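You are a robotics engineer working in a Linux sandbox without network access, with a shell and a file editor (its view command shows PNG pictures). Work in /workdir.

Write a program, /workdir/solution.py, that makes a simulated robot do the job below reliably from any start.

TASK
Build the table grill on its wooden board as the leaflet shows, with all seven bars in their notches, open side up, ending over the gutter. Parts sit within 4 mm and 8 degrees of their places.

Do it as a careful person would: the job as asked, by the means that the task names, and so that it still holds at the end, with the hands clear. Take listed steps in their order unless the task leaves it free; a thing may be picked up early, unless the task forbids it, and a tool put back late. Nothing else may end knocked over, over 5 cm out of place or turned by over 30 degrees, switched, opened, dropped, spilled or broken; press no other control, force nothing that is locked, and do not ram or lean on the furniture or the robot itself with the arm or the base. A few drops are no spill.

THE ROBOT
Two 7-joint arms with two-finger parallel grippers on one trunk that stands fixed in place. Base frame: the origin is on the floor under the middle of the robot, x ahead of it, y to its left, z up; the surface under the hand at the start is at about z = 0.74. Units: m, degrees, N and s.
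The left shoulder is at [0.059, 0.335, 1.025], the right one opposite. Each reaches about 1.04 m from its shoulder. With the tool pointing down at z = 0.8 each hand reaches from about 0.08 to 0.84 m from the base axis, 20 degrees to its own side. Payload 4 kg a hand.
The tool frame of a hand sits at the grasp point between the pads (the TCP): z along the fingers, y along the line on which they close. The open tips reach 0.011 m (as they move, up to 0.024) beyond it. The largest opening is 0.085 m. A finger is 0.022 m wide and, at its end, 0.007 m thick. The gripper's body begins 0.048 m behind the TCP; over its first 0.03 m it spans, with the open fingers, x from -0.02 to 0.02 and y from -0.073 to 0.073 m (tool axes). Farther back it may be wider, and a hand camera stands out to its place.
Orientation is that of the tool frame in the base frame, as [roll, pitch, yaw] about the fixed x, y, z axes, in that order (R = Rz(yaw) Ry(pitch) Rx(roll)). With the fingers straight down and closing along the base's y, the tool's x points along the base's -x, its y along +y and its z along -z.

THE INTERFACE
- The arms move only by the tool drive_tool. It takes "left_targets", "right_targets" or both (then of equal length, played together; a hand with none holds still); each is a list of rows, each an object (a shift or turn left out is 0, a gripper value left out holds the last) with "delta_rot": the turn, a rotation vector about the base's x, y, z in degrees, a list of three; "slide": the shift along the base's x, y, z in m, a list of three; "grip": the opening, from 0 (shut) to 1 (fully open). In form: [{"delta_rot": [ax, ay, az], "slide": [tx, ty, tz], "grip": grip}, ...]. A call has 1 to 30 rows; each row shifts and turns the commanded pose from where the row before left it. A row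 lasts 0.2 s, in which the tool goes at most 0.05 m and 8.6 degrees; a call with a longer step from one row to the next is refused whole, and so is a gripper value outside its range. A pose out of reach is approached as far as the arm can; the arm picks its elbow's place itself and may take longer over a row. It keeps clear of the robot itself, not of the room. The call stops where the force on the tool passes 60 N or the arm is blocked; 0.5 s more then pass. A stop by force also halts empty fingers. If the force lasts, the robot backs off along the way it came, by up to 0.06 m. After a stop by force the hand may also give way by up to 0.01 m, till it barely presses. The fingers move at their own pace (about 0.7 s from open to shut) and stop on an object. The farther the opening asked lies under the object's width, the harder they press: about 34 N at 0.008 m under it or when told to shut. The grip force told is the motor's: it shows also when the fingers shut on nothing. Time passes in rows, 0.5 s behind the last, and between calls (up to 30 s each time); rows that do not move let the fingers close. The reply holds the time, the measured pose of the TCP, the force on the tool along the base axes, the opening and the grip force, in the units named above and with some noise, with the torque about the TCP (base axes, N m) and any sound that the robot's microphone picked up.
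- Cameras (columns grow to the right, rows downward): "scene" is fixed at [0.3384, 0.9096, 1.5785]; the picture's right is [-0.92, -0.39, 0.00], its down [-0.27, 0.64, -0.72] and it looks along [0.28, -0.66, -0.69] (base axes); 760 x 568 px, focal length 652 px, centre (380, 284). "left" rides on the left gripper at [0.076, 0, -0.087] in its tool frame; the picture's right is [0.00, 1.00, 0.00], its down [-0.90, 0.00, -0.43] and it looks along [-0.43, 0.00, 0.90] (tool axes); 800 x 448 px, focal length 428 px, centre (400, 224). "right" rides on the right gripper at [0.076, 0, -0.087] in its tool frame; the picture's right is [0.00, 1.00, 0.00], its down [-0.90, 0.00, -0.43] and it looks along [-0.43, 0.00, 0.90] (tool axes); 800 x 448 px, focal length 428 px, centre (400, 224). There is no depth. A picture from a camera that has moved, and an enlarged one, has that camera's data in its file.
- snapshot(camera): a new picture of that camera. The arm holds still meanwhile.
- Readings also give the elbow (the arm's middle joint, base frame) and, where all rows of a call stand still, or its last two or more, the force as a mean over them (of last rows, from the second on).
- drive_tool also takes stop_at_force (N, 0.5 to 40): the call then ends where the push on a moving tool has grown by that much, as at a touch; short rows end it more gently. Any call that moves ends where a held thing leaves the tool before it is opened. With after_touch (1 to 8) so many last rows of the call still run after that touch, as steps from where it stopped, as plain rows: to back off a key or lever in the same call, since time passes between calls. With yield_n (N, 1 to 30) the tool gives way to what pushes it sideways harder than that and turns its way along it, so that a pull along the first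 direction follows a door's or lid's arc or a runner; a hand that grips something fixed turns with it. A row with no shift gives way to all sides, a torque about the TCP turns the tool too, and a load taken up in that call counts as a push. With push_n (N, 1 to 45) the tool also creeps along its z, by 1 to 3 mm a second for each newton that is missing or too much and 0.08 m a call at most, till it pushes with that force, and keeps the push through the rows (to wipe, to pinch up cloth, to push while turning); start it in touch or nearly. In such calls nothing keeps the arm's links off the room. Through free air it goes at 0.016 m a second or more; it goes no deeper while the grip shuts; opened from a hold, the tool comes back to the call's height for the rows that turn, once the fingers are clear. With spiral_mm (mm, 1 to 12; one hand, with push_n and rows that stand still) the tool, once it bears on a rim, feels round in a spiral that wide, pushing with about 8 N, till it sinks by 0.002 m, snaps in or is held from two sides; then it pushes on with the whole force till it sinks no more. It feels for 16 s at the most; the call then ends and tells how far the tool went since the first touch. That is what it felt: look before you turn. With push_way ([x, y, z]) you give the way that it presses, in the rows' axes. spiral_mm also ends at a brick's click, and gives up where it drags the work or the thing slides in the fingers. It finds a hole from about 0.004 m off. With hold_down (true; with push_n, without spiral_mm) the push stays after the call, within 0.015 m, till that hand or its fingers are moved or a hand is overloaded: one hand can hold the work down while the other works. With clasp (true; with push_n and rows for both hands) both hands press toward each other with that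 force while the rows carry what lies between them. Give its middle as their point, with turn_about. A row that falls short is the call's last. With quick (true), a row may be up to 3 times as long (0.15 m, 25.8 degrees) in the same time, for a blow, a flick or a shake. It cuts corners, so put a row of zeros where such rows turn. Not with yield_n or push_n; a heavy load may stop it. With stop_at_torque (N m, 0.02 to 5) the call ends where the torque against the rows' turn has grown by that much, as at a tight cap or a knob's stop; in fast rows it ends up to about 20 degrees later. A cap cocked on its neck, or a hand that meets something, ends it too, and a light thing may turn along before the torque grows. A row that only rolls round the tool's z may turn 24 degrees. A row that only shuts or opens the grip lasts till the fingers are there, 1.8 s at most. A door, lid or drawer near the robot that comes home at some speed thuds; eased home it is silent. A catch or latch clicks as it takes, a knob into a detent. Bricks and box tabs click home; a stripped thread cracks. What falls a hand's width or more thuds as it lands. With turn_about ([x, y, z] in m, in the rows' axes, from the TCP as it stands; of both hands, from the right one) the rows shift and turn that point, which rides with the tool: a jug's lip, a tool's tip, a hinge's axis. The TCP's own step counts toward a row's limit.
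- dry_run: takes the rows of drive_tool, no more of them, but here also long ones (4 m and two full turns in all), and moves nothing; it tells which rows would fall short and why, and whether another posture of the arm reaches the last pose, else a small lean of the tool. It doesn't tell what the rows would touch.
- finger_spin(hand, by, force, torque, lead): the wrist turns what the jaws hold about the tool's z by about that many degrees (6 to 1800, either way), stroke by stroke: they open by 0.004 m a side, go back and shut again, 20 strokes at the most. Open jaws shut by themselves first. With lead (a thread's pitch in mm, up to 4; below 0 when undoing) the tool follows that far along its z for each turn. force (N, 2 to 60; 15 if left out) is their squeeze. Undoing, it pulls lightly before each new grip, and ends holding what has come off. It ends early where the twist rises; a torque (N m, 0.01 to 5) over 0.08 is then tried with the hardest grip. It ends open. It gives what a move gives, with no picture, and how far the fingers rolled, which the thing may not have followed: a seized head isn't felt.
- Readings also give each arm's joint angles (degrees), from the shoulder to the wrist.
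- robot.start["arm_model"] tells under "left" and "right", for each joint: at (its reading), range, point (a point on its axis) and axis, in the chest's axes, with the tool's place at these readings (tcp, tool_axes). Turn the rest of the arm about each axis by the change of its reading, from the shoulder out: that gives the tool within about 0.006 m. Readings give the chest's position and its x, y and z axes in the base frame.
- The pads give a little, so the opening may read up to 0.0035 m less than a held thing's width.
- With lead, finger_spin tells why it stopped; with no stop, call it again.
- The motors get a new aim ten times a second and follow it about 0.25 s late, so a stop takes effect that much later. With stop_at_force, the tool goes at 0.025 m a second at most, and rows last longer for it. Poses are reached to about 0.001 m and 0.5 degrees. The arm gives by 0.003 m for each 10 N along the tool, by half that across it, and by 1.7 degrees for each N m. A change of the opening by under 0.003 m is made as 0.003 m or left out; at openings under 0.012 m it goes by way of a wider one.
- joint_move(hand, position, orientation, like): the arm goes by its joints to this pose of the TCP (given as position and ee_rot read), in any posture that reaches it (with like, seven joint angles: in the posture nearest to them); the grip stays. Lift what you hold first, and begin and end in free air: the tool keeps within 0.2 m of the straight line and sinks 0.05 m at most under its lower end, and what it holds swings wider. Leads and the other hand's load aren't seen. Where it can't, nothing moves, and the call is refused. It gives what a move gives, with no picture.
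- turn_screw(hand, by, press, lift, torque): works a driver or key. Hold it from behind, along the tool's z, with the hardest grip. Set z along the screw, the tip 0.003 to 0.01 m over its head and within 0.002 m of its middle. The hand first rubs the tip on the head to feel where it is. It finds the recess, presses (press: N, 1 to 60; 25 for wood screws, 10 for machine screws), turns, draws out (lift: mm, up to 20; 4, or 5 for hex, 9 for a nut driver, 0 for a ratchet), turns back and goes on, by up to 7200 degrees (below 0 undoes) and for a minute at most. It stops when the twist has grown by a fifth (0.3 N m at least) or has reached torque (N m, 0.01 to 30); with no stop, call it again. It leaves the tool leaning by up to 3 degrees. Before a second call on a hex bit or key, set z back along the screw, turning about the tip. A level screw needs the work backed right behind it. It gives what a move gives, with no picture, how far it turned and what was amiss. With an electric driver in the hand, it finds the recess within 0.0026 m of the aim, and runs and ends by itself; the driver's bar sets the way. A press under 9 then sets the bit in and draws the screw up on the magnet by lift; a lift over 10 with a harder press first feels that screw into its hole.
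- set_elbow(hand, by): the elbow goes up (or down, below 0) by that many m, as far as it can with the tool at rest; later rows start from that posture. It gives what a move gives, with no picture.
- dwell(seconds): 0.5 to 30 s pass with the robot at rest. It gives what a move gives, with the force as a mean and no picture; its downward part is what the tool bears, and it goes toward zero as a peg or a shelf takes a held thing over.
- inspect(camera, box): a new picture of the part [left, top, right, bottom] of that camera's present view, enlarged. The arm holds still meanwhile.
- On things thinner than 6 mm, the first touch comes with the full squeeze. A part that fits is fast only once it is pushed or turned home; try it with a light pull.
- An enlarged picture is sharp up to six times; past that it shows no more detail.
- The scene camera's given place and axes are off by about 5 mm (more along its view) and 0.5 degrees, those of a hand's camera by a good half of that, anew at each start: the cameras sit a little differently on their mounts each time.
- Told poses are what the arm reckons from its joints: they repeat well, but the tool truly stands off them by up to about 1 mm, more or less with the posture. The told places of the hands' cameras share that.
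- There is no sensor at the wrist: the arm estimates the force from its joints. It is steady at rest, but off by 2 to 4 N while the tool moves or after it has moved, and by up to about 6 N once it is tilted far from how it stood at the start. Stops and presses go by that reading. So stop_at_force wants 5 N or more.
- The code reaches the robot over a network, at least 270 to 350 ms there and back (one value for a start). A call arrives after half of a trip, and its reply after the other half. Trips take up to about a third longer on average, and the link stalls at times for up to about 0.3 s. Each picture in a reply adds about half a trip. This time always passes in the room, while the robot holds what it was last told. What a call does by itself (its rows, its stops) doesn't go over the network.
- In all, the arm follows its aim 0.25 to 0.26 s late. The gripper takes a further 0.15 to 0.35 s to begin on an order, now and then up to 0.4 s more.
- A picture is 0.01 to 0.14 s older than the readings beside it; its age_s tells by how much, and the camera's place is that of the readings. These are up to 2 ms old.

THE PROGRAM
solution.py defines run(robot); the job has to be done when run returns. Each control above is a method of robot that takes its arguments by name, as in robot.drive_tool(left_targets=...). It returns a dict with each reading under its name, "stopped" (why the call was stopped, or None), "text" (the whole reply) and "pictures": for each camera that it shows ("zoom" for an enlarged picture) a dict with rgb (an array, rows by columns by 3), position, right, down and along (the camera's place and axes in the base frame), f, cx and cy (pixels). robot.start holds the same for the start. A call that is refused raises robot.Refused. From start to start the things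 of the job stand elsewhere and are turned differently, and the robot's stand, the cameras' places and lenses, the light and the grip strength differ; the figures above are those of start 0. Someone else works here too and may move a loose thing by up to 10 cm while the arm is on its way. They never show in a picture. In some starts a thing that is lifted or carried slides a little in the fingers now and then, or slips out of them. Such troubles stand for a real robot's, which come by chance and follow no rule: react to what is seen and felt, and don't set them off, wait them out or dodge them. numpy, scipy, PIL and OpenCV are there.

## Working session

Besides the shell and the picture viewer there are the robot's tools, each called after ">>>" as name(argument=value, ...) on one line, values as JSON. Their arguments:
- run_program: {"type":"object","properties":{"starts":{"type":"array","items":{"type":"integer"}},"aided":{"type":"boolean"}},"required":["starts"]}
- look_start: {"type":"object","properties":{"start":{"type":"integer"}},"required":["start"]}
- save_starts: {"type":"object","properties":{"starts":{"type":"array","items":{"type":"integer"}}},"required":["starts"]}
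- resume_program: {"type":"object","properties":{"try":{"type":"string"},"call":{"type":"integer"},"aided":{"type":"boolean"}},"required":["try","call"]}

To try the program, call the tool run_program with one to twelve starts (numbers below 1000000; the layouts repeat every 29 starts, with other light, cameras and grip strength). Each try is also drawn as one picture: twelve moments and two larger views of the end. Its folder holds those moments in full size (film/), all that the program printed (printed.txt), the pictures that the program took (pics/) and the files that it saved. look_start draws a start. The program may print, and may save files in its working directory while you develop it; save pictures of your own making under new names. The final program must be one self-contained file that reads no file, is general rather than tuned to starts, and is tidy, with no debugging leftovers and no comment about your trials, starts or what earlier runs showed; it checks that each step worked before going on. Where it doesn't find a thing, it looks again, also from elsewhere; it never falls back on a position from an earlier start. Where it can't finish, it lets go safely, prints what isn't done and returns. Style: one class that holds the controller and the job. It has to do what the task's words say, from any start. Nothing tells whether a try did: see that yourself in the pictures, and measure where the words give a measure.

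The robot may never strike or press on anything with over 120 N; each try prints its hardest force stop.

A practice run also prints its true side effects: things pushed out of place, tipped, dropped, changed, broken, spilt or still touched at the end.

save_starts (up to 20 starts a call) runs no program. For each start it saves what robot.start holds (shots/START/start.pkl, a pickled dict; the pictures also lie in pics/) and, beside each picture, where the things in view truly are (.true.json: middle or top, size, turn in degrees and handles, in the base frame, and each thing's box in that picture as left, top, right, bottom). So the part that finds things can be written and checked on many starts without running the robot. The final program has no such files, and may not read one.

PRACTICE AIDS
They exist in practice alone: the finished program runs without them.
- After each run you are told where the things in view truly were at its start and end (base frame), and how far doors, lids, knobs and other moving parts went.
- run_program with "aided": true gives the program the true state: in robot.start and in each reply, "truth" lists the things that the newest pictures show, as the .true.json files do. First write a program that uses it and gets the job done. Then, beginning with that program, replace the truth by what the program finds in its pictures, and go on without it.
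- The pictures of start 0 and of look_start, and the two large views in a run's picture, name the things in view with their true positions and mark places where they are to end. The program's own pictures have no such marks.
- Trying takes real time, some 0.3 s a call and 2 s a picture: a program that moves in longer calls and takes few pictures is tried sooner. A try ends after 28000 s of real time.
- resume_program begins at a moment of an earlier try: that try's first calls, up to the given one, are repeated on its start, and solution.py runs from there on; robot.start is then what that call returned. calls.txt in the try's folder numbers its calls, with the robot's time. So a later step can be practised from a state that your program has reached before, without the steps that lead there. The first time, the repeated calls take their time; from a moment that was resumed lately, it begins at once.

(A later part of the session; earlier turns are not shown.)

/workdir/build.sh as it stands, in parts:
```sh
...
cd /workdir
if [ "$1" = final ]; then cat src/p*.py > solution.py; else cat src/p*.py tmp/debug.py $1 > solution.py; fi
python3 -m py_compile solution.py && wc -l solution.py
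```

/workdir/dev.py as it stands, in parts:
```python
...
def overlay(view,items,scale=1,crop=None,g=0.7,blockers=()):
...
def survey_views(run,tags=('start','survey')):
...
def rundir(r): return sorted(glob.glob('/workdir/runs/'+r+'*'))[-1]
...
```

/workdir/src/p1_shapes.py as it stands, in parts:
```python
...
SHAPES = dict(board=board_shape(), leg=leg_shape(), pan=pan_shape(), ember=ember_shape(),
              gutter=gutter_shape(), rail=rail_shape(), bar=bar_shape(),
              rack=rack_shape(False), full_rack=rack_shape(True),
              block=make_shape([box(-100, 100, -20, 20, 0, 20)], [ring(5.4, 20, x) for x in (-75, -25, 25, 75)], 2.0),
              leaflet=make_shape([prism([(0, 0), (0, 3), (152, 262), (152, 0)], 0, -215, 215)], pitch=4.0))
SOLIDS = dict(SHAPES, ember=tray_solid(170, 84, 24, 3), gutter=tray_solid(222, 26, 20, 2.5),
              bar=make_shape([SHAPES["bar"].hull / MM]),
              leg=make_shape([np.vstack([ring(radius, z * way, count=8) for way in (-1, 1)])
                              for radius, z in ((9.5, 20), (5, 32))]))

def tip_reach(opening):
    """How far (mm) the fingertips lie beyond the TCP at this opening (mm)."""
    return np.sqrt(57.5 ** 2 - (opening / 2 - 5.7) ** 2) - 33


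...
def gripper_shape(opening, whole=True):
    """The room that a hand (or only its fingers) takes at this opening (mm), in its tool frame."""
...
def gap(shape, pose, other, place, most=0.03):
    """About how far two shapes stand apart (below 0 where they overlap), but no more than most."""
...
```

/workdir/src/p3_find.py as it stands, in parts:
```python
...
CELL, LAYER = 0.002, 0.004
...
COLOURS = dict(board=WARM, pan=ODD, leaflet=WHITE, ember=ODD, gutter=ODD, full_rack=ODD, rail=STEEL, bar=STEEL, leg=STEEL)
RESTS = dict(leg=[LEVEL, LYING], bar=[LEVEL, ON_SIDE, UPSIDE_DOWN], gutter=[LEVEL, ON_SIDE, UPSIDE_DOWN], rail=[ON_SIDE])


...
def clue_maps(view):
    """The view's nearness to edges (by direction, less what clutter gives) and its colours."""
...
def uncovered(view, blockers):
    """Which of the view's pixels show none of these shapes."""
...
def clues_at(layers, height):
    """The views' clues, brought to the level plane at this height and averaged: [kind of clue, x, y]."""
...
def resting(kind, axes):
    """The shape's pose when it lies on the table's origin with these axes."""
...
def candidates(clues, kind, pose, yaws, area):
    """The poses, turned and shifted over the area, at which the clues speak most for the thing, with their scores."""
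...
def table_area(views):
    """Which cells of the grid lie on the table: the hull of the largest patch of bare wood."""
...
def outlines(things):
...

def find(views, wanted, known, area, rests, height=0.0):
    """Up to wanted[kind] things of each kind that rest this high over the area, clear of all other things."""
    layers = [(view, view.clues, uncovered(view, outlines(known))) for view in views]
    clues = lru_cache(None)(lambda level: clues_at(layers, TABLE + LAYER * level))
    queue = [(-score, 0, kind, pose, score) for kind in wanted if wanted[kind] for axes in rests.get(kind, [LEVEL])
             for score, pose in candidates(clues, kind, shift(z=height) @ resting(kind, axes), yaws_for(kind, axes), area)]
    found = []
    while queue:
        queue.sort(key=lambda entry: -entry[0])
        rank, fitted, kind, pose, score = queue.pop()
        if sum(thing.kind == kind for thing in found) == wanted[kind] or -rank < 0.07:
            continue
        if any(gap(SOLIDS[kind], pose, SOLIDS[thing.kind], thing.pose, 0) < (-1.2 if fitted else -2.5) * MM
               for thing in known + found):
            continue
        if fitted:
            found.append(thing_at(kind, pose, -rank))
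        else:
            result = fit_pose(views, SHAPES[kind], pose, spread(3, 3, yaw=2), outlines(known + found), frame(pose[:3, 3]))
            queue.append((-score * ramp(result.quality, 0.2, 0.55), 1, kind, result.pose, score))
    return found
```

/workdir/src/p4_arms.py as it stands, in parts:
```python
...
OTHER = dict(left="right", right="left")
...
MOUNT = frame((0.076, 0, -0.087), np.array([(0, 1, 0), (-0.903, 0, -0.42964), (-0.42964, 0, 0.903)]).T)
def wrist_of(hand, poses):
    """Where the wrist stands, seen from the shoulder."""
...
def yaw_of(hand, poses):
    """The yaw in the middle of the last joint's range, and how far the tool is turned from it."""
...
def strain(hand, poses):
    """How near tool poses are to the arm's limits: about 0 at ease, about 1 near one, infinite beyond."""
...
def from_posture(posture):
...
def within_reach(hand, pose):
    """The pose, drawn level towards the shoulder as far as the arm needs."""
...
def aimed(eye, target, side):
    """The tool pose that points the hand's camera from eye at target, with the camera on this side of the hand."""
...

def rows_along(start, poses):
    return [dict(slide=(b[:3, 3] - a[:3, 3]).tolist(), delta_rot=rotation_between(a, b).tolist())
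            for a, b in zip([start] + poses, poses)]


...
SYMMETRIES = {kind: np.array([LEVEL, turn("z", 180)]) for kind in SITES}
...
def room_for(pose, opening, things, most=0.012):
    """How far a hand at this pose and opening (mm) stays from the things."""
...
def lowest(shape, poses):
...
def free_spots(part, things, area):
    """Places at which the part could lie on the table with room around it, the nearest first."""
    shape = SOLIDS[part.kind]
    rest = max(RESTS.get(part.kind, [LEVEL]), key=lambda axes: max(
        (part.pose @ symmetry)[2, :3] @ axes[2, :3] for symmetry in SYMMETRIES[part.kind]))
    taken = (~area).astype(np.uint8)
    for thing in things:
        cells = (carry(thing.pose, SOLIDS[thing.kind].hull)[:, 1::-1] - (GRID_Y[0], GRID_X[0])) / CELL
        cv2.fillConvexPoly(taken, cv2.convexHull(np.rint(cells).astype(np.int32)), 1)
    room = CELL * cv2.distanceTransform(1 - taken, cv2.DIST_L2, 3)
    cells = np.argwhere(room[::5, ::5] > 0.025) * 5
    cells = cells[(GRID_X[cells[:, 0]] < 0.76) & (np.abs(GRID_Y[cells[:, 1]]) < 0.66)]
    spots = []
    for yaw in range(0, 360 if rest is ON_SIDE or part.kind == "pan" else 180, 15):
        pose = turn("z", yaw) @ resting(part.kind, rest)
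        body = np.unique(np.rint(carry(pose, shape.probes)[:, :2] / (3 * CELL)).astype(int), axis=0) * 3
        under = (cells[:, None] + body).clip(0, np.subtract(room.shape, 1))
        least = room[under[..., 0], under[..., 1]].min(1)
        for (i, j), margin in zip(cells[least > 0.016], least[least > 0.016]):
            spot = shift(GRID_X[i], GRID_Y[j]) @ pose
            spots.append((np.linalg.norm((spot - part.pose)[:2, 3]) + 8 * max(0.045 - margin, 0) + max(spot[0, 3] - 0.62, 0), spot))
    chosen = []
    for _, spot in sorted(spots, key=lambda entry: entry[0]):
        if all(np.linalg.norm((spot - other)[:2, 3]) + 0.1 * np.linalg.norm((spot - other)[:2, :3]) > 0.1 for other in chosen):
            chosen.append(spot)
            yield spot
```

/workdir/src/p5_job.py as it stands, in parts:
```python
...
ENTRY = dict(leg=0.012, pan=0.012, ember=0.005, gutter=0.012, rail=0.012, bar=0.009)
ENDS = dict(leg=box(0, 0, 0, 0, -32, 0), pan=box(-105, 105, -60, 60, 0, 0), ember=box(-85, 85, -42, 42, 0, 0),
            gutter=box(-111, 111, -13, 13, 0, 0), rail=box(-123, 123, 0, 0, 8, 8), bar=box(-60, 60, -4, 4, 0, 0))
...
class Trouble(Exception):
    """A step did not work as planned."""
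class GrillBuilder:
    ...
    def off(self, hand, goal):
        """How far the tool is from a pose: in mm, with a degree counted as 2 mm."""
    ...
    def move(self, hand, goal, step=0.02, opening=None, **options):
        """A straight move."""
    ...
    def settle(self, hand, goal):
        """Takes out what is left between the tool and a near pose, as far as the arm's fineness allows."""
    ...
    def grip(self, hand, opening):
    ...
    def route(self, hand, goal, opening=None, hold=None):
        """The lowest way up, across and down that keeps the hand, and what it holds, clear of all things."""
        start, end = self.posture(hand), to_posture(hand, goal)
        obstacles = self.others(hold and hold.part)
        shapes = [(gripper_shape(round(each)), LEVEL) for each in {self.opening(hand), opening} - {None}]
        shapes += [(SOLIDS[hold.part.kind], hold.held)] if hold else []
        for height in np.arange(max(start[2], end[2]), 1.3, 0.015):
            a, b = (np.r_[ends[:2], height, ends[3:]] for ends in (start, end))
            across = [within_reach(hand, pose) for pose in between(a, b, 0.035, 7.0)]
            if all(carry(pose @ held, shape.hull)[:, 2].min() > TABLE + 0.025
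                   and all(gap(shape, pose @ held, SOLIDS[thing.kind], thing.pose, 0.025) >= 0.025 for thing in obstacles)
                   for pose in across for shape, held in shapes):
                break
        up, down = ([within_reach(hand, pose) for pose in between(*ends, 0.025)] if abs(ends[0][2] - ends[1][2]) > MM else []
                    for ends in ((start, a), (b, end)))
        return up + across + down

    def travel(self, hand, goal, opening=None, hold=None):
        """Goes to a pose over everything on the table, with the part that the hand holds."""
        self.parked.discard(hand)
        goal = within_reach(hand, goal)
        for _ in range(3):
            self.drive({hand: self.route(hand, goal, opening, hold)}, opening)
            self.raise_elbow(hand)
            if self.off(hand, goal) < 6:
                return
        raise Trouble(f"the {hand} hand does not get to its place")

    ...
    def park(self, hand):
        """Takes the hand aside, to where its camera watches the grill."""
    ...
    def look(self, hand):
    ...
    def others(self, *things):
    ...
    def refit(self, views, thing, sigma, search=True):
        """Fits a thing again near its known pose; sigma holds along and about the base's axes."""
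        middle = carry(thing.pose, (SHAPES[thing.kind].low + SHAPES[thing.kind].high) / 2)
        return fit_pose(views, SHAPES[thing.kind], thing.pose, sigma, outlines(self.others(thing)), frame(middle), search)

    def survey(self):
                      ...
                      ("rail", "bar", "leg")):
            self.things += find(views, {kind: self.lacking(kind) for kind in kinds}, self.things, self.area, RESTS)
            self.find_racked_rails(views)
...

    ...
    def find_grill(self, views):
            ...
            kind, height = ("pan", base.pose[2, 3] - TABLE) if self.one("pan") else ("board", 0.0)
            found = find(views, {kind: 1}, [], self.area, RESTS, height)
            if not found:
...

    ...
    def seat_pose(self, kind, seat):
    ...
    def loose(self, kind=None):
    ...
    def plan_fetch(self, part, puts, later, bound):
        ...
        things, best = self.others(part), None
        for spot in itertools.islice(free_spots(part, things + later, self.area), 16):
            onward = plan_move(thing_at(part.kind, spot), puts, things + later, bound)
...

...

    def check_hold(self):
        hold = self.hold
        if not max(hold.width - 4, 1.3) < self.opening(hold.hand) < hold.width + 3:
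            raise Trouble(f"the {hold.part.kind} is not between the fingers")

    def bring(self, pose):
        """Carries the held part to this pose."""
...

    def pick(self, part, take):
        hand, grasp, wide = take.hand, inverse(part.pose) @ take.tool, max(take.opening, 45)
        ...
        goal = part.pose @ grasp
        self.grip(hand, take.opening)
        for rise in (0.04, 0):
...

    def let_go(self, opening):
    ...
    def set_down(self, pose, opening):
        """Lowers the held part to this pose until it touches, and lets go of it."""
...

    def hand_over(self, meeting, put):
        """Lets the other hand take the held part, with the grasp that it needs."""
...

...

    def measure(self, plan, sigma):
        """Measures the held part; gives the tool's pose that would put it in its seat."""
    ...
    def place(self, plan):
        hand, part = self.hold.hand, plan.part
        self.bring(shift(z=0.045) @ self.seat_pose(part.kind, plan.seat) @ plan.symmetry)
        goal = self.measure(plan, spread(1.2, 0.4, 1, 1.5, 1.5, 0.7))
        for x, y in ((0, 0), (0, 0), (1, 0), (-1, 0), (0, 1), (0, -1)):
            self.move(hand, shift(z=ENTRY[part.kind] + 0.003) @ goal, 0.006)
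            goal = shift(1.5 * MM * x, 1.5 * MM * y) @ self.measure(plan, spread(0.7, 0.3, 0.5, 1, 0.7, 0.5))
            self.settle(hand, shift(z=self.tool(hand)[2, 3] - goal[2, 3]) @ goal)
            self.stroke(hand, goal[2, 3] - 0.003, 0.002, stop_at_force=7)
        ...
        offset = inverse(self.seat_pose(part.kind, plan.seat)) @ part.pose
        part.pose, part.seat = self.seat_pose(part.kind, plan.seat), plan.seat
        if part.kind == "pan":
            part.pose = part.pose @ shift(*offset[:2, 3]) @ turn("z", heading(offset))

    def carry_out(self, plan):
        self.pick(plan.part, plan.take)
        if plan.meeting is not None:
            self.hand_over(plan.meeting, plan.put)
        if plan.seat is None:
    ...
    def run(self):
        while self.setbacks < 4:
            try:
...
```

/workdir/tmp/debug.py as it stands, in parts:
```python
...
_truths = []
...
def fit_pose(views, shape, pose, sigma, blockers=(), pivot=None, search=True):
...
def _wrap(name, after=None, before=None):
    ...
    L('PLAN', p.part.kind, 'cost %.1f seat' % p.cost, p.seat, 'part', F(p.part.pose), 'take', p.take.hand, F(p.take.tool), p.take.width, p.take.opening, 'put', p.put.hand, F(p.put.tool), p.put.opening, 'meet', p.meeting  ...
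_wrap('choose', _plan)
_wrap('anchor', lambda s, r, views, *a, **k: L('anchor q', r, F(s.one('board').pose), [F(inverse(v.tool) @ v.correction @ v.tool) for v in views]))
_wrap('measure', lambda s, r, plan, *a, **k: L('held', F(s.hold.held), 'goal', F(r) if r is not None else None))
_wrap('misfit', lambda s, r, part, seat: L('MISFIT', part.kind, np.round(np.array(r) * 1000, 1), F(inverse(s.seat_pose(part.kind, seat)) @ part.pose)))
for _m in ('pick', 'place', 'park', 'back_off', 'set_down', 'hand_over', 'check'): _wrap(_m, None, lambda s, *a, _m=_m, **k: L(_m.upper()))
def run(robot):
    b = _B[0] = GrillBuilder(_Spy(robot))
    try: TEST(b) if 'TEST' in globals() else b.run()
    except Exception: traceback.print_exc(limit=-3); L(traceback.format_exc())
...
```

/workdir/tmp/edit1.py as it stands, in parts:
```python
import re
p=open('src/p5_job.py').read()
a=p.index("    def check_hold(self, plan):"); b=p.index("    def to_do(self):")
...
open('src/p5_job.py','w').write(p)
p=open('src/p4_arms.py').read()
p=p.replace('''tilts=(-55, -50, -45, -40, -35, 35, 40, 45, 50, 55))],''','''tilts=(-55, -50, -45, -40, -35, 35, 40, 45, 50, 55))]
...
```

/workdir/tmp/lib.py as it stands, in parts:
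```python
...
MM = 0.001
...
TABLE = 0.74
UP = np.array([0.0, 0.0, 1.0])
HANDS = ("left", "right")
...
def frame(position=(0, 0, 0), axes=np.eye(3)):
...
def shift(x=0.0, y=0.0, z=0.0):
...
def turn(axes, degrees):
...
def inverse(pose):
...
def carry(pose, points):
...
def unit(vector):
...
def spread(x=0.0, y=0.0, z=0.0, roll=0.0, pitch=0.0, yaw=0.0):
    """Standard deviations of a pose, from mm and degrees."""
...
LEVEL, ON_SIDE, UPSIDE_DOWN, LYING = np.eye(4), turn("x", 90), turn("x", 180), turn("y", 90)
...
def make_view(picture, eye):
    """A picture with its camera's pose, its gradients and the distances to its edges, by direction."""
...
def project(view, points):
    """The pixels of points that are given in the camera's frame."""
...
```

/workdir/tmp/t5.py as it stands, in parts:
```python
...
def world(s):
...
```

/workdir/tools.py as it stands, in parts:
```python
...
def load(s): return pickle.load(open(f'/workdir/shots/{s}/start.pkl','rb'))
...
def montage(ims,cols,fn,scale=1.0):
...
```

```bash
cd /workdir; cat > tmp/edit2.py <<'EOF'
def sub(f,*pairs):
    p=open(f).read()
    for a,b in pairs:
        assert p.count(a)==1,(f,p.count(a),a)
        p=p.replace(a,b)
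    open(f,'w').write(p)
def between(f,a,b,new):
    p=open(f).read(); i=p.index(a); j=p.index(b,i); open(f,'w').write(p[:i]+new+p[j:])
EOF
cp tmp/edit2.py ed.py; python3 - <<'EOF'
from ed import *
sub('src/p3_find.py',
('''RESTS = dict(leg=[LEVEL, LYING], bar=[LEVEL, ON_SIDE, UPSIDE_DOWN], gutter=[LEVEL, ON_SIDE, UPSIDE_DOWN], rail=[ON_SIDE])
''','''RESTS = dict(leg=[LEVEL, LYING], bar=[LEVEL, ON_SIDE, UPSIDE_DOWN, turn("x", 56)], gutter=[LEVEL, ON_SIDE, UPSIDE_DOWN],
             rail=[ON_SIDE])
'''),
('def find(views, wanted, known, area, rests, height=0.0):','def find(views, wanted, known, area, height=0.0):'),
('for axes in rests.get(kind, [LEVEL])\n','\n             for axes in RESTS.get(kind, [LEVEL])[:2 if kind == "leg" else 1]\n'),
('if wanted[kind] \n','if wanted[kind]\n'))
sub('src/p1_shapes.py',('''def tip_reach(''','''def middle_of(kind, pose):
    return carry(pose, (SHAPES[kind].low + SHAPES[kind].high) / 2)


def tip_reach('''))
sub('src/p4_arms.py',
('''def rows_along(''','''SIGHTS = np.array([aimed((0, 0, 0), turn("yz", (slant, bearing))[:3, :3] @ -UP, turn("z", side)[:3, 0]) for slant in (0, 12, 24, 36)
                   for bearing in range(0, 360, 30 if slant else 360) for side in range(0, 360, 20)])


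def viewpoint(hand, target, distance, way, near):
    """An easy tool pose, turned much as the pose near, whose camera looks at the target about along this way."""
    poses, along = SIGHTS.copy(), (SIGHTS @ MOUNT)[:, :3, 2]
    poses[:, :3, 3] += target - distance * along
    costs = (np.minimum(strain(hand, poses), 9 + 30 * np.linalg.norm(wrist_of(hand, poses), axis=1))
             + 30 * (1 - along @ unit(way)) + np.abs(yaw_of(hand, poses)[1] - yaw_of(hand, near)[1]) / 100)
    return poses[np.argmin(costs)]


def rows_along('''),
('''    rest = max(RESTS.get(part.kind, [LEVEL]), key''','''    rest = max([LEVEL] + RESTS.get(part.kind, []), key'''),
('360 if rest is ON_SIDE or part.kind == "pan" else 180, 15)','180 if rest[2, 1] == 0 and part.kind != "pan" else 360, 15)'))
f='src/p5_job.py'
sub(f,(', self.area, RESTS)',', self.area)'),('self.area, RESTS, height','self.area, height'),
('''        middle = carry(thing.pose, (SHAPES[thing.kind].low + SHAPES[thing.kind].high) / 2)
        return fit_pose(views, SHAPES[thing.kind], thing.pose, sigma, outlines(self.others(thing)), frame(middle), search)''',
'''        return fit_pose(views, SHAPES[thing.kind], thing.pose, sigma, outlines(self.others(thing)),
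                        frame(middle_of(thing.kind, thing.pose)), search)'''),
('''ENDS = dict(leg''','''PLAY = dict(leg=(1, 1), pan=(1.5, 1.5), ember=(2, 2), gutter=(3, 1), rail=(1.5, 1), bar=(0, 1.5))
ENDS = dict(leg'''),
('''        self.bring(shift(z=0.045) @ self.seat_pose(part.kind, plan.seat) @ plan.symmetry)
        goal = self.measure(plan, spread(1.2, 0.4, 1, 1.5, 1.5, 0.7))
        for x, y in ((0, 0), (0, 0), (1, 0), (-1, 0), (0, 1), (0, -1)):
            self.move(hand, shift(z=ENTRY[part.kind] + 0.003) @ goal, 0.006)
            goal = shift(1.5 * MM * x, 1.5 * MM * y) @ self.measure(plan, spread(0.7, 0.3, 0.5, 1, 0.7, 0.5))
''','''        seat = self.seat_pose(part.kind, plan.seat)
        aside = shift(*seat[:3, 1] * (-0.003 if part.kind == "gutter" else 0))
        self.bring(shift(z=0.05) @ aside @ seat @ plan.symmetry)
        goal = aside @ self.measure(plan, spread(1.2, 0.4, 1, 1.5, 1.5, 0.7))
        for nudge in np.array(((0, 0), (0, 0), (1, 0), (-1, 0), (0, 1), (0, -1))) * PLAY[part.kind] * MM:
            self.move(hand, shift(z=ENTRY[part.kind] + 0.003) @ goal, 0.006)
            goal = shift(*seat[:3, :2] @ nudge) @ self.measure(plan, spread(0.7, 0.3, 0.5, 1, 0.7, 0.5))
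'''),
('while self.setbacks < 4:','while self.setbacks < 5:'))
between(f,'        for height in np.arange(max(start[2]','    def travel(','''        for height in np.arange(min(start[2], end[2]), 1.3, 0.015):
            a, b = (np.r_[ends[:2], max(height, ends[2]), ends[3:]] for ends in (start, end))
            across = [within_reach(hand, pose) for pose in between(a, b, 0.035, 7.0)]
            if all(lowest(shape, pose @ held) > TABLE + 0.025
                   and all(gap(shape, pose @ held, SOLIDS[thing.kind], thing.pose, 0.025) >= 0.025 for thing in obstacles)
                   for pose in [from_posture(a)] + across for shape, held in shapes):
                break
        up, down = ([within_reach(hand, pose) for pose in between(*ends, 0.025)] if abs(ends[0][2] - ends[1][2]) > MM else []
                    for ends in ((start, a), (b, end)))
        return up + across + down

''')
between(f,'    def pick(self','        self.grip(hand, take.opening)','''    def size_up(self, part, take):
        """Looks at the whole part, and then from above the grasp; checks and corrects the part's pose."""
        hand, wide = take.hand, max(take.opening, 45)
        rise = next((z for z in np.arange(0.07, 0.2, 0.01) if room_for(shift(z=z) @ take.tool, wide, self.things) >= 0.012), 0.2)
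        whole = viewpoint(hand, middle_of(part.kind, part.pose), 0.24 if part.kind == "leg" else 0.31, -UP, take.tool)
        views = []
        for pose, opening in ((whole, 85), (shift(z=rise) @ take.tool, wide)):
            self.travel(hand, pose, opening)
            views.append(self.look(hand))
        upright = part.kind == "leg" and abs(part.pose[2, 2]) > 0.9
        seen = self.refit(views, part, spread(2.5, 2.5, yaw=0 if upright else 1.5))
        if seen.quality < 0.42 or seen.weakest < 0.2:
            raise Trouble(f"the {part.kind} is not where it was")
        part.pose = seen.pose

    def pick(self, part, take):
        hand, grasp = take.hand, inverse(part.pose) @ take.tool
        self.park(OTHER[hand])
        self.size_up(part, take)
        goal = part.pose @ grasp
''')
between(f,'    def hand_over(','    def measure(','''    def receive(self, put):
        """Closes the other hand on the held part, with the grasp that it needs."""
        hold, hand = self.hold, put.hand
        part, tool = hold.part, self.tool(hold.hand)
        part.pose = tool @ hold.held
        self.travel(hand, part.pose @ inverse(put.held) @ shift(z=-0.08), max(put.width + 24, 45))
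        seen = fit_pose([self.look(hand), self.look(hold.hand)], SHAPES[part.kind], part.pose, spread(3, 2, 3, 2, 4, 1.5),
                        pivot=tool @ shift(z=0.015))
        if seen.quality < 0.35:
            raise Trouble(f"the {part.kind} has shifted in the fingers")
        goal = seen.pose @ inverse(put.held)
        self.move(hand, goal @ shift(z=-0.04), opening=put.width + 24)
        if self.move(hand, goal, 0.005, stop_at_force=8):
            raise Trouble(f"the hand met something on its way to the {part.kind}")
        self.settle(hand, goal)
        self.grip(hand, 0)
        self.check_hold(put)
        self.hold = SimpleNamespace(**vars(put), part=part, origin=None)

    def hand_over(self, meeting, put):
        self.bring(meeting)
        try:
            self.receive(put)
        finally:
            idle = OTHER[self.hold.hand]
            self.grip(idle, min(self.opening(idle) + 14, 85))
            self.move(idle, self.tool(idle) @ shift(z=-0.07), 0.01)
            self.park(idle)

    def spot_for(self, hold):
        """A pose on the table at which the held part can be left."""
        part, things = hold.part, self.others(hold.part)
        part.pose = self.tool(hold.hand) @ hold.held
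        for spot in itertools.islice(free_spots(part, things, self.area), 40):
            tools = spot @ SYMMETRIES[part.kind] @ inverse(hold.held)
            for tool in tools[strain(hold.hand, tools) < 2]:
                if room_for(tool, hold.width + 12, things) > 0.005 and lowest(gripper_shape(round(hold.width)), tool) > TABLE:
                    return tool @ hold.held
        return shift(z=TABLE + 0.01 - lowest(SOLIDS[part.kind], spot)) @ spot

    def back_off(self):
        """Sets down a part that is still held, and takes both hands up."""
        hold = self.hold
        if hold and self.opening(hold.hand) > 1.3:
            opening = max(hold.opening, self.opening(hold.hand) + 6)
            if hold.origin is not None and self.off(hold.hand, hold.origin @ inverse(hold.held)) < 5:
                self.let_go(opening)
            else:
                hold.width = self.opening(hold.hand)
                self.set_down(self.spot_for(hold) if hold.origin is None else hold.origin, opening)
        self.hold = None
        for hand in HANDS:
            if self.tool(hand)[2, 3] < TABLE + 0.22:
                self.move(hand, within_reach(hand, shift(z=0.06) @ self.tool(hand)), 0.01)

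''')
sub(f,('''    def check_hold(self):
        hold = self.hold
        if not''','''    def check_hold(self, hold=None):
        hold = hold or self.hold
        if not'''),('''f"the {hold.part.kind} is not between the fingers"''','''f"the {self.hold.part.kind} is not between the fingers"'''))
sub('tmp/debug.py',('''_wrap('choose', _plan)''','''_wrap('choose', _plan)
def _dump(v): return dict(rgb=v.rgb, f=v.f, cx=v.centre[0] + .5, cy=v.centre[1] + .5, eye=v.eye, tool=v.tool, hand=v.hand, opening=v.opening, other=v.blockers[0][1] if v.hand == 'right' else v.blockers[1][1])
_last = {}
_wrap('tour', lambda s, r: _last.update(views=r))
def _keep(s, r):
    _last['n'] = _last.get('n', 0) + 1
    pickle.dump(dict(views=[_dump(v) for v in _last['views']], things=s.things, area=s.area, mounts=s.mounts, truths=_truths[-8:]), open('s%02d.pkl' % _last['n'], 'wb'))
_wrap('survey', _keep)'''))
EOF
cat >> dev.py <<'EOF'
def undump(d):
    v=make_view(d,d['eye']); v.tool,v.hand,v.opening=d['tool'],d['hand'],d['opening']
    v.blockers=[(gripper_shape(round(d['opening']),False),d['tool']),(gripper_shape(85),d['other'])]; return v
def load_survey(r,n=1):
    S=SimpleNamespace(**pickle.load(open(rundir(r)+'/s%02d.pkl'%n,'rb'))); S.views=[undump(d) for d in S.views]
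    for v in S.views: v.clues=clue_maps(v)
    return S
EOF
./build.sh; cat > tmp/t15.py <<'EOF'
from t5 import *
views=survey_views('006_start5')
for v in views: v.clues=clue_maps(v)
W=pickle.load(open('runs/014_start5/world.pkl','rb')); b=world(5)
known=[t for t in b.things if t.kind!='leg']; area=table_area(views)
layers=[(v,v.clues,uncovered(v,outlines(known))) for v in views]
clues=lru_cache(None)(lambda l:clues_at(layers,TABLE+LAYER*l))
for sc,P in candidates(clues,'leg',resting('leg',LYING),range(0,180,10),area)[:8]:
    r=fit_pose(views,SHAPES['leg'],P,spread(3,3,yaw=2),outlines(known),frame(P[:3,3]))
    print('%.2f'%sc,P[:2,3].round(3),P[:2,2].round(2),'gap %.1f'%(1e3*min(gap(SOLIDS['leg'],P,SOLIDS[t.kind],t.pose) for t in known)),'q %.2f'%r.quality,r.pose[:2,3].round(4),r.pose[:2,2].round(2),'gap %.1f'%(1e3*min(gap(SOLIDS['leg'],r.pose,SOLIDS[t.kind],t.pose) for t in known)))
leg=[t for t in b.loose('leg') if t.pose[2,3]<.76][0]; ims=[]
for v in views:
    c=project(v,carry(inverse(v.eye),leg.pose[:3,3]))
    if (c>40).all() and (c<v.size-40).all():
        x,y=c.astype(int); o=overlay(v,[(SHAPES['leg'],leg.pose)],3,blockers=outlines(known)); ims+=[cv2.resize(v.rgb[y-40:y+40,max(x-50,0):x+50],None,fx=3,fy=3,interpolation=cv2.INTER_CUBIC),o[3*y-120:3*y+120,max(3*x-150,0):3*x+150]]
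montage(ims,4,'tmp/m1.png',1)
EOF
./py tmp/t15.py
```

```text
1615 solution.py
0.26 [0.504 0.106] [-0.64  0.77] gap 0.9 q 0.50 [0.5052 0.1081] [-0.62  0.79] gap 2.9
0.06 [0.42  0.068] [-0.17  0.98] gap 7.8 q 0.13 [0.4208 0.0638] [-0.21  0.98] gap 6.5
```

View /workdir/tmp/m1.png

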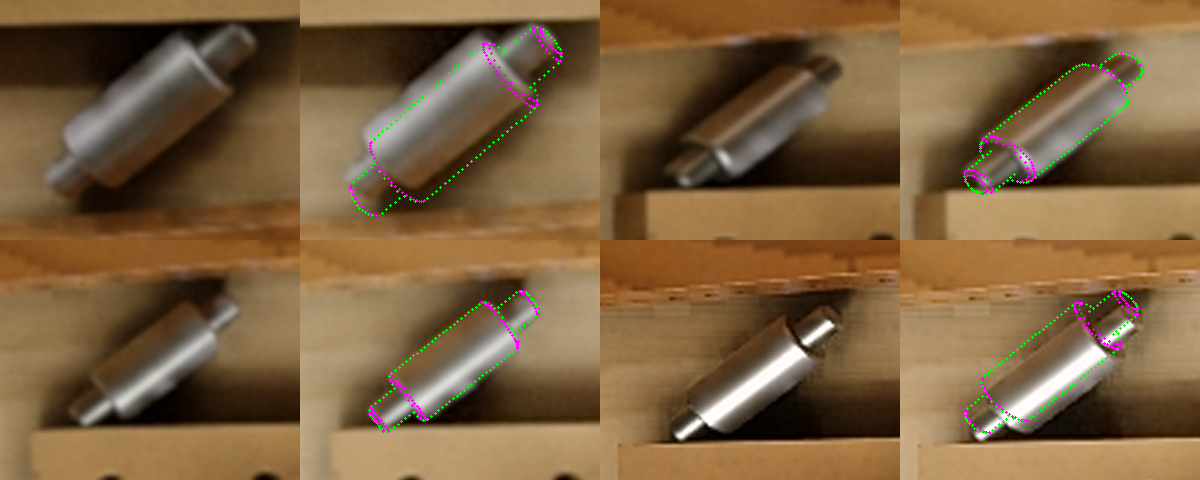

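>>> run_program(starts=[2,3,4,5,8,9,10,12], aided=true)

```text
start 2: the program ran to its end; ended at 1014 s after 549 calls; force stops 0; side effects: asado gutter is still touched; picture: runs/015_start2/film.png
truly, at the start (base frame, m): wooden grill board middle [0.59, -0.013, 0.752], turned -89.0 degrees; steel grill leg middle [0.425, -0.094, 0.772], turned 2.0 degrees; steel grill leg middle [0.65, -0.211, 0.772], turned 77.0 degrees; steel grill leg middle [0.461, -0.13, 0.772], turned 48.0 degrees; steel grill leg middle [0.413, -0.205, 0.772], turned -27.0 degrees; black fire pan middle [0.672, 0.393, 0.78], turned 90.0 degrees; brown ember pan middle [0.481, 0.423, 0.752], turned -87.0 degrees; brass grease gutter middle [0.737, -0.013, 0.75], turned -88.0 degrees; notched rail middle [0.709, -0.345, 0.765], turned -83.0 degrees; notched rail middle [0.757, -0.339, 0.765], turned -83.0 degrees; steel channel bar middle [0.534, -0.175, 0.748], turned -89.0 degrees; steel channel bar middle [0.53, -0.225, 0.748], turned -91.0 degrees; steel channel bar middle [0.517, -0.267, 0.748], turned -94.0 degrees; steel channel bar middle [0.51, -0.314, 0.748], turned -90.0 degrees; steel channel bar middle [0.522, -0.36, 0.748], turned -89.0 degrees; steel channel bar middle [0.536, -0.412, 0.748], turned -85.0 degrees
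truly, at the end (base frame, m): wooden grill board middle [0.59, -0.013, 0.752], turned -89.0 degrees; steel grill leg middle [0.531, -0.119, 0.784], turned 78.0 degrees; steel grill leg middle [0.651, -0.118, 0.784], turned 167.0 degrees; steel grill leg middle [0.649, 0.092, 0.784], turned -11.0 degrees; steel grill leg middle [0.529, 0.091, 0.784], turned -86.0 degrees; black fire pan middle [0.574, -0.015, 0.844], turned -89.0 degrees; brown ember pan middle [0.59, -0.014, 0.819], turned 91.0 degrees; brass grease gutter middle [0.491, -0.015, 0.852], turned 91.0 degrees; notched rail middle [0.709, -0.345, 0.765], turned -83.0 degrees; notched rail middle [0.757, -0.339, 0.765], turned -83.0 degrees; steel channel bar middle [0.534, -0.175, 0.748], turned -89.0 degrees; steel channel bar middle [0.53, -0.225, 0.748], turned -91.0 degrees; steel channel bar middle [0.517, -0.267, 0.748], turned -94.0 degrees; steel channel bar middle [0.51, -0.314, 0.748], turned -90.0 degrees; steel channel bar middle [0.522, -0.36, 0.748], turned -89.0 degrees; steel channel bar middle [0.536, -0.412, 0.748], turned -85.0 degrees
454 TROUBLE place the gutter does not go into its seat
593 TROUBLE place the gutter does not go into its seat
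730 TROUBLE place the gutter does not go into its seat
865 TROUBLE place the gutter does not go into its seat
1012 TROUBLE place the gutter does not go into its seat
not done: gutter, rail, rail, bar, bar, bar, bar, bar, bar, bar
end 1012.1 seated 6

start 3: the program ran to its end; ended at 1055 s after 572 calls; force stops 0; side effects: asado gutter is still touched; picture: runs/015_start3/film.png
truly, at the start (base frame, m): wooden grill board middle [0.619, -0.009, 0.752], turned -90.0 degrees; steel grill leg middle [0.501, 0.013, 0.772], turned -95.0 degrees; steel grill leg middle [0.685, 0.216, 0.772], turned -121.0 degrees; steel grill leg middle [0.494, 0.129, 0.772], turned -86.0 degrees; steel grill leg middle [0.473, -0.115, 0.772], turned 12.0 degrees; black fire pan middle [0.795, 0.414, 0.78], turned 96.0 degrees; brown ember pan middle [0.604, 0.344, 0.752], turned -107.0 degrees; brass grease gutter middle [0.762, -0.031, 0.75], turned -80.0 degrees; notched rail middle [0.685, -0.299, 0.765], turned -96.0 degrees; notched rail middle [0.733, -0.305, 0.765], turned -96.0 degrees; steel channel bar middle [0.56, -0.182, 0.748], turned -89.0 degrees; steel channel bar middle [0.506, -0.232, 0.748], turned -91.0 degrees; steel channel bar middle [0.534, -0.265, 0.748], turned -90.0 degrees; steel channel bar middle [0.515, -0.32, 0.748], turned -102.0 degrees; steel channel bar middle [0.582, -0.558, 0.748], turned -127.0 degrees; steel channel bar middle [0.48, -0.396, 0.748], turned 79.0 degrees
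truly, at the end (base frame, m): wooden grill board middle [0.639, -0.007, 0.752], turned -90.0 degrees; steel grill leg middle [0.578, -0.111, 0.784], turned -76.0 degrees; steel grill leg middle [0.7, 0.098, 0.784], turned -106.0 degrees; steel grill leg middle [0.58, 0.098, 0.784], turned -164.0 degrees; steel grill leg middle [0.697, -0.113, 0.784], turned 105.0 degrees; black fire pan middle [0.623, -0.007, 0.844], turned -91.0 degrees; brown ember pan middle [0.64, -0.007, 0.819], turned -91.0 degrees; brass grease gutter middle [0.539, -0.004, 0.852], turned -90.0 degrees; notched rail middle [0.685, -0.299, 0.765], turned -96.0 degrees; notched rail middle [0.733, -0.305, 0.765], turned -96.0 degrees; steel channel bar middle [0.451, -0.571, 0.748], turned 180.0 degrees; steel channel bar middle [0.506, -0.232, 0.748], turned -91.0 degrees; steel channel bar middle [0.534, -0.265, 0.748], turned -90.0 degrees; steel channel bar middle [0.515, -0.32, 0.748], turned -102.0 degrees; steel channel bar middle [0.582, -0.558, 0.748], turned -127.0 degrees; steel channel bar middle [0.48, -0.396, 0.748], turned 79.0 degrees
526 TROUBLE place the gutter does not go into its seat
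654 TROUBLE place the gutter does not go into its seat
784 TROUBLE place the gutter does not go into its seat
923 TROUBLE place the gutter does not go into its seat
1054 TROUBLE place the gutter does not go into its seat
not done: gutter, rail, rail, bar, bar, bar, bar, bar, bar, bar
end 1054.0 seated 6

start 4: the program ran to its end; ended at 1193 s after 620 calls; force stops 0; side effects: none; picture: runs/015_start4/film.png
truly, at the start (base frame, m): wooden grill board middle [0.665, 0.05, 0.752], turned -90.0 degrees; steel grill leg middle [0.58, 0.242, 0.772], turned -111.0 degrees; steel grill leg middle [0.543, 0.201, 0.772], turned 78.0 degrees; steel grill leg middle [0.547, 0.029, 0.772], turned 39.0 degrees; steel grill leg middle [0.461, -0.139, 0.772], turned -23.0 degrees; black fire pan middle [0.712, 0.35, 0.78], turned 90.0 degrees; brown ember pan middle [0.54, 0.483, 0.752], turned -98.0 degrees; brass grease gutter middle [0.826, 0.016, 0.75], turned -91.0 degrees; notched rail middle [0.711, -0.238, 0.765], turned -87.0 degrees; notched rail middle [0.759, -0.236, 0.765], turned -87.0 degrees; steel channel bar middle [0.574, -0.121, 0.748], turned -97.0 degrees; steel channel bar middle [0.582, -0.174, 0.748], turned -86.0 degrees; steel channel bar middle [0.878, -0.342, 0.748], turned 42.0 degrees; steel channel bar middle [0.568, -0.273, 0.748], turned -81.0 degrees; steel channel bar middle [0.58, -0.221, 0.748], turned 96.0 degrees; steel channel bar middle [0.547, -0.364, 0.748], turned -90.0 degrees
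truly, at the end (base frame, m): wooden grill board middle [0.665, 0.05, 0.752], turned -90.0 degrees; steel grill leg middle [0.726, 0.155, 0.784], turned 114.0 degrees; steel grill leg middle [0.606, 0.155, 0.784], turned 93.0 degrees; steel grill leg middle [0.726, -0.055, 0.784], turned 54.0 degrees; steel grill leg middle [0.605, -0.055, 0.784], turned -8.0 degrees; black fire pan middle [0.65, 0.05, 0.844], turned -90.0 degrees; brown ember pan middle [0.666, 0.05, 0.819], turned 90.0 degrees; brass grease gutter middle [0.572, 0.048, 0.841], turned -90.0 degrees; notched rail middle [0.714, 0.05, 0.851], turned -90.0 degrees; notched rail middle [0.618, 0.05, 0.851], turned -90.0 degrees; steel channel bar middle [0.657, 0.149, 0.868], turned -90.0 degrees; steel channel bar middle [0.658, 0.116, 0.868], turned -90.0 degrees; steel channel bar middle [0.657, -0.048, 0.868], turned 90.0 degrees; steel channel bar middle [0.657, 0.05, 0.868], turned -90.0 degrees; steel channel bar middle [0.658, 0.083, 0.868], turned 90.0 degrees; steel channel bar middle [0.658, 0.017, 0.868], turned -90.0 degrees
470 TROUBLE place the gutter does not go into its seat
605 TROUBLE place the gutter does not go into its seat
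670 TROUBLE check_hold the gutter is not between the fingers
end 1192.7 seated 16

start 5: the program ran to its end; ended at 294 s after 133 calls; force stops 0; side effects: none; picture: runs/015_start5/film.png
truly, at the start (base frame, m): wooden grill board middle [0.625, 0.047, 0.752], turned -85.0 degrees; steel grill leg middle [0.423, 0.064, 0.772], turned -11.0 degrees; steel grill leg middle [0.503, 0.107, 0.749], turned -143.0 degrees; steel grill leg middle [0.649, -0.139, 0.772], turned -27.0 degrees; steel grill leg middle [0.645, 0.249, 0.772], turned 82.0 degrees; black fire pan middle [0.715, 0.446, 0.78], turned 122.0 degrees; brown ember pan middle [0.465, 0.345, 0.752], turned -91.0 degrees; brass grease gutter middle [0.798, 0.065, 0.75], turned -73.0 degrees; notched rail middle [0.74, -0.29, 0.765], turned -85.0 degrees; notched rail middle [0.788, -0.286, 0.765], turned -85.0 degrees; steel channel bar middle [0.521, -0.141, 0.748], turned -94.0 degrees; steel channel bar middle [0.623, -0.497, 0.748], turned -117.0 degrees; steel channel bar middle [0.555, -0.188, 0.748], turned -89.0 degrees; steel channel bar middle [0.606, -0.245, 0.748], turned 90.0 degrees; steel channel bar middle [0.596, -0.306, 0.748], turned -86.0 degrees; steel channel bar middle [0.52, -0.348, 0.748], turned -92.0 degrees
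truly, at the end (base frame, m): wooden grill board middle [0.625, 0.047, 0.752], turned -85.0 degrees; steel grill leg middle [0.574, -0.063, 0.784], turned -50.0 degrees; steel grill leg middle [0.503, 0.107, 0.749], turned -143.0 degrees; steel grill leg middle [0.693, -0.053, 0.784], turned -37.0 degrees; steel grill leg middle [0.677, 0.156, 0.784], turned 87.0 degrees; black fire pan middle [0.715, 0.446, 0.78], turned 122.0 degrees; brown ember pan middle [0.465, 0.345, 0.752], turned -91.0 degrees; brass grease gutter middle [0.798, 0.065, 0.75], turned -73.0 degrees; notched rail middle [0.74, -0.29, 0.765], turned -85.0 degrees; notched rail middle [0.788, -0.286, 0.765], turned -85.0 degrees; steel channel bar middle [0.521, -0.141, 0.748], turned -94.0 degrees; steel channel bar middle [0.623, -0.497, 0.748], turned -117.0 degrees; steel channel bar middle [0.555, -0.188, 0.748], turned -89.0 degrees; steel channel bar middle [0.606, -0.245, 0.748], turned 90.0 degrees; steel channel bar middle [0.596, -0.306, 0.748], turned -86.0 degrees; steel channel bar middle [0.52, -0.348, 0.748], turned -92.0 degrees
162 TROUBLE choose no leg can be found and reached
solution.py:1583: UserWarning: Gimbal lock detected. Setting third angle to zero since it is not possible to uniquely determine all angles.
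  if after: after(self, r, *a, **k)
182 TROUBLE choose no leg can be found and reached
220 TROUBLE choose no leg can be found and reached
255 TROUBLE choose no leg can be found and reached
292 TROUBLE choose no leg can be found and reached
not done: leg, pan, ember, gutter, rail, rail, bar, bar, bar, bar, bar, bar, bar
end 292.5 seated 3

start 8: the program ran to its end; ended at 1381 s after 698 calls; force stops 0; side effects: none; picture: runs/015_start8/film.png
truly, at the start (base frame, m): wooden grill board middle [0.675, -0.028, 0.752], turned -91.0 degrees; steel grill leg middle [0.522, 0.106, 0.772], turned -153.0 degrees; steel grill leg middle [0.615, 0.155, 0.772], turned 97.0 degrees; steel grill leg middle [0.713, -0.297, 0.772], turned -90.0 degrees; steel grill leg middle [0.473, -0.309, 0.772], turned -156.0 degrees; black fire pan middle [0.773, 0.322, 0.78], turned 171.0 degrees; brown ember pan middle [0.549, 0.281, 0.752], turned -91.0 degrees; brass grease gutter middle [0.83, 0.038, 0.75], turned -108.0 degrees; notched rail middle [0.787, -0.321, 0.765], turned -73.0 degrees; notched rail middle [0.832, -0.307, 0.765], turned -73.0 degrees; steel channel bar middle [0.592, -0.216, 0.748], turned -87.0 degrees; steel channel bar middle [0.6, -0.274, 0.748], turned -91.0 degrees; steel channel bar middle [0.584, -0.315, 0.748], turned -90.0 degrees; steel channel bar middle [0.55, -0.356, 0.748], turned -85.0 degrees; steel channel bar middle [0.614, -0.403, 0.748], turned -91.0 degrees; steel channel bar middle [0.556, -0.449, 0.748], turned -99.0 degrees
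truly, at the end (base frame, m): wooden grill board middle [0.675, -0.028, 0.752], turned -91.0 degrees; steel grill leg middle [0.617, 0.078, 0.784], turned -79.0 degrees; steel grill leg middle [0.737, 0.075, 0.784], turned 52.0 degrees; steel grill leg middle [0.733, -0.135, 0.784], turned -33.0 degrees; steel grill leg middle [0.613, -0.132, 0.784], turned -128.0 degrees; black fire pan middle [0.66, -0.029, 0.844], turned -91.0 degrees; brown ember pan middle [0.676, -0.03, 0.819], turned -91.0 degrees; brass grease gutter middle [0.581, -0.029, 0.841], turned -91.0 degrees; notched rail middle [0.724, -0.031, 0.851], turned 89.0 degrees; notched rail middle [0.628, -0.029, 0.851], turned 89.0 degrees; steel channel bar middle [0.669, 0.07, 0.868], turned -91.0 degrees; steel channel bar middle [0.669, 0.037, 0.868], turned -91.0 degrees; steel channel bar middle [0.668, 0.004, 0.868], turned -91.0 degrees; steel channel bar middle [0.668, -0.029, 0.868], turned -91.0 degrees; steel channel bar middle [0.667, -0.062, 0.868], turned -91.0 degrees; steel channel bar middle [0.665, -0.095, 0.868], turned -91.0 degrees
120 TROUBLE place the leg does not go into its seat
313 TROUBLE place the leg does not go into its seat
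730 TROUBLE place the gutter does not go into its seat
878 TROUBLE measure the rail has shifted in the fingers
end 1380.9 seated 16

start 9: the program ran to its end; ended at 1296 s after 640 calls; force stops 0; side effects: asado bar1 is still touched; picture: runs/015_start9/film.png
truly, at the start (base frame, m): wooden grill board middle [0.589, 0.137, 0.752], turned -86.0 degrees; steel grill leg middle [0.368, 0.43, 0.772], turned -80.0 degrees; steel grill leg middle [0.373, 0.005, 0.772], turned -130.0 degrees; steel grill leg middle [0.413, 0.008, 0.772], turned 86.0 degrees; steel grill leg middle [0.46, -0.021, 0.772], turned 138.0 degrees; black fire pan middle [0.647, 0.503, 0.78], turned 82.0 degrees; brown ember pan middle [0.457, 0.42, 0.752], turned -93.0 degrees; brass grease gutter middle [0.758, 0.106, 0.75], turned -83.0 degrees; notched rail middle [0.63, -0.175, 0.765], turned -101.0 degrees; notched rail middle [0.678, -0.184, 0.765], turned -101.0 degrees; steel channel bar middle [0.859, -0.093, 0.748], turned -160.0 degrees; steel channel bar middle [0.457, -0.079, 0.748], turned -91.0 degrees; steel channel bar middle [0.459, -0.123, 0.748], turned -93.0 degrees; steel channel bar middle [0.475, -0.167, 0.748], turned -90.0 degrees; steel channel bar middle [0.488, -0.214, 0.748], turned -84.0 degrees; steel channel bar middle [0.562, -0.388, 0.748], turned -108.0 degrees
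truly, at the end (base frame, m): wooden grill board middle [0.608, 0.141, 0.752], turned -88.0 degrees; steel grill leg middle [0.545, 0.244, 0.784], turned -163.0 degrees; steel grill leg middle [0.672, 0.038, 0.784], turned 167.0 degrees; steel grill leg middle [0.665, 0.248, 0.784], turned -163.0 degrees; black fire pan middle [0.591, 0.14, 0.844], turned -88.0 degrees; brown ember pan middle [0.607, 0.141, 0.819], turned 92.0 degrees; brass grease gutter middle [0.513, 0.136, 0.841], turned 92.0 degrees; notched rail middle [0.656, 0.143, 0.851], turned -88.0 degrees; notched rail middle [0.559, 0.14, 0.851], turned -88.0 degrees; steel channel bar middle [0.602, -0.373, 1.046], turned 90.0 degrees; steel channel bar middle [0.595, 0.24, 0.868], turned -88.0 degrees; steel channel bar middle [0.597, 0.207, 0.868], turned -88.0 degrees; steel channel bar middle [0.598, 0.174, 0.868], turned -88.0 degrees; steel channel bar middle [0.598, 0.14, 0.868], turned 92.0 degrees; steel channel bar middle [0.6, 0.075, 0.868], turned -88.0 degrees; steel channel bar middle [0.599, 0.108, 0.868], turned 92.0 degrees
408 TROUBLE place the gutter does not go into its seat
545 TROUBLE place the gutter does not go into its seat
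1104 TROUBLE drive stopped in row 1 (right hand): the held thing left the tool; the commanded pose is now the measured one
1158 TROUBLE check_hold the bar is not between the fingers
1213 TROUBLE check_hold the bar is not between the fingers
1272 TROUBLE check_hold the bar is not between the fingers
1294 TROUBLE choose no bar can be found and reached
not done: bar
end 1294.2 seated 15

start 10: the program ran to its end; ended at 1067 s after 509 calls; force stops 0; side effects: none; picture: runs/015_start10/film.png
truly, at the start (base frame, m): wooden grill board middle [0.615, 0.15, 0.752], turned -90.0 degrees; steel grill leg middle [0.521, 0.388, 0.772], turned -119.0 degrees; steel grill leg middle [0.807, 0.281, 0.772], turned 131.0 degrees; steel grill leg middle [0.416, -0.132, 0.772], turned -179.0 degrees; steel grill leg middle [0.432, 0.289, 0.772], turned -150.0 degrees; black fire pan middle [0.769, 0.516, 0.78], turned 89.0 degrees; brown ember pan middle [0.508, 0.521, 0.752], turned 79.0 degrees; brass grease gutter middle [0.778, 0.131, 0.75], turned 102.0 degrees; notched rail middle [0.714, -0.135, 0.765], turned -93.0 degrees; notched rail middle [0.762, -0.138, 0.765], turned -93.0 degrees; steel channel bar middle [0.527, -0.025, 0.748], turned -89.0 degrees; steel channel bar middle [0.515, -0.077, 0.748], turned -85.0 degrees; steel channel bar middle [0.563, -0.123, 0.748], turned -90.0 degrees; steel channel bar middle [0.551, -0.165, 0.748], turned -87.0 degrees; steel channel bar middle [0.534, -0.205, 0.748], turned -91.0 degrees; steel channel bar middle [0.516, -0.254, 0.748], turned -93.0 degrees
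truly, at the end (base frame, m): wooden grill board middle [0.627, 0.149, 0.752], turned -90.0 degrees; steel grill leg middle [0.566, 0.044, 0.784], turned -105.0 degrees; steel grill leg middle [0.687, 0.254, 0.784], turned 44.0 degrees; steel grill leg middle [0.686, 0.045, 0.784], turned 105.0 degrees; steel grill leg middle [0.567, 0.254, 0.784], turned 135.0 degrees; black fire pan middle [0.609, 0.149, 0.844], turned -90.0 degrees; brown ember pan middle [0.626, 0.149, 0.819], turned -90.0 degrees; brass grease gutter middle [0.531, 0.148, 0.841], turned -90.0 degrees; notched rail middle [0.674, 0.149, 0.851], turned -90.0 degrees; notched rail middle [0.578, 0.149, 0.851], turned -90.0 degrees; steel channel bar middle [0.617, 0.248, 0.868], turned -90.0 degrees; steel channel bar middle [0.617, 0.215, 0.868], turned -90.0 degrees; steel channel bar middle [0.617, 0.182, 0.868], turned -90.0 degrees; steel channel bar middle [0.616, 0.084, 0.868], turned -90.0 degrees; steel channel bar middle [0.616, 0.05, 0.868], turned -90.0 degrees; steel channel bar middle [0.617, 0.116, 0.868], turned 90.0 degrees
407 TROUBLE place the gutter does not go into its seat
548 TROUBLE measure the rail has shifted in the fingers
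end 1067.1 seated 16

start 12: the program ran to its end; ended at 1420 s after 741 calls; force stops 0; side effects: none; picture: runs/015_start12/film.png
truly, at the start (base frame, m): wooden grill board middle [0.591, 0.144, 0.752], turned -89.0 degrees; steel grill leg middle [0.41, 0.094, 0.772], turned -15.0 degrees; steel grill leg middle [0.414, 0.054, 0.772], turned -96.0 degrees; steel grill leg middle [0.636, 0.36, 0.772], turned 92.0 degrees; steel grill leg middle [0.458, 0.292, 0.772], turned -84.0 degrees; black fire pan middle [0.734, 0.527, 0.78], turned -26.0 degrees; brown ember pan middle [0.485, 0.424, 0.752], turned -109.0 degrees; brass grease gutter middle [0.781, 0.076, 0.75], turned -110.0 degrees; notched rail middle [0.75, -0.183, 0.765], turned -86.0 degrees; notched rail middle [0.797, -0.18, 0.765], turned -86.0 degrees; steel channel bar middle [0.513, -0.025, 0.748], turned -84.0 degrees; steel channel bar middle [0.532, -0.067, 0.748], turned -89.0 degrees; steel channel bar middle [0.533, -0.111, 0.748], turned -96.0 degrees; steel channel bar middle [0.412, -0.177, 0.748], turned -4.0 degrees; steel channel bar middle [0.528, -0.213, 0.748], turned -83.0 degrees; steel channel bar middle [0.689, -0.16, 0.748], turned -10.0 degrees
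truly, at the end (base frame, m): wooden grill board middle [0.619, 0.143, 0.752], turned -88.0 degrees; steel grill leg middle [0.563, 0.037, 0.784], turned -103.0 degrees; steel grill leg middle [0.683, 0.041, 0.784], turned -103.0 degrees; steel grill leg middle [0.676, 0.25, 0.784], turned 84.0 degrees; steel grill leg middle [0.556, 0.247, 0.784], turned -74.0 degrees; black fire pan middle [0.604, 0.143, 0.844], turned -88.0 degrees; brown ember pan middle [0.62, 0.143, 0.819], turned 92.0 degrees; brass grease gutter middle [0.525, 0.14, 0.841], turned -88.0 degrees; notched rail middle [0.669, 0.146, 0.851], turned -88.0 degrees; notched rail middle [0.573, 0.142, 0.851], turned -88.0 degrees; steel channel bar middle [0.608, 0.242, 0.868], turned -88.0 degrees; steel channel bar middle [0.609, 0.209, 0.868], turned -88.0 degrees; steel channel bar middle [0.611, 0.176, 0.868], turned -88.0 degrees; steel channel bar middle [0.614, 0.077, 0.868], turned 92.0 degrees; steel channel bar middle [0.613, 0.111, 0.868], turned 92.0 degrees; steel channel bar middle [0.611, 0.144, 0.868], turned -88.0 degrees
420 TROUBLE place the gutter does not go into its seat
555 TROUBLE place the gutter does not go into its seat
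685 TROUBLE place the gutter does not go into its seat
824 TROUBLE place the gutter does not go into its seat
end 1420.3 seated 16
```

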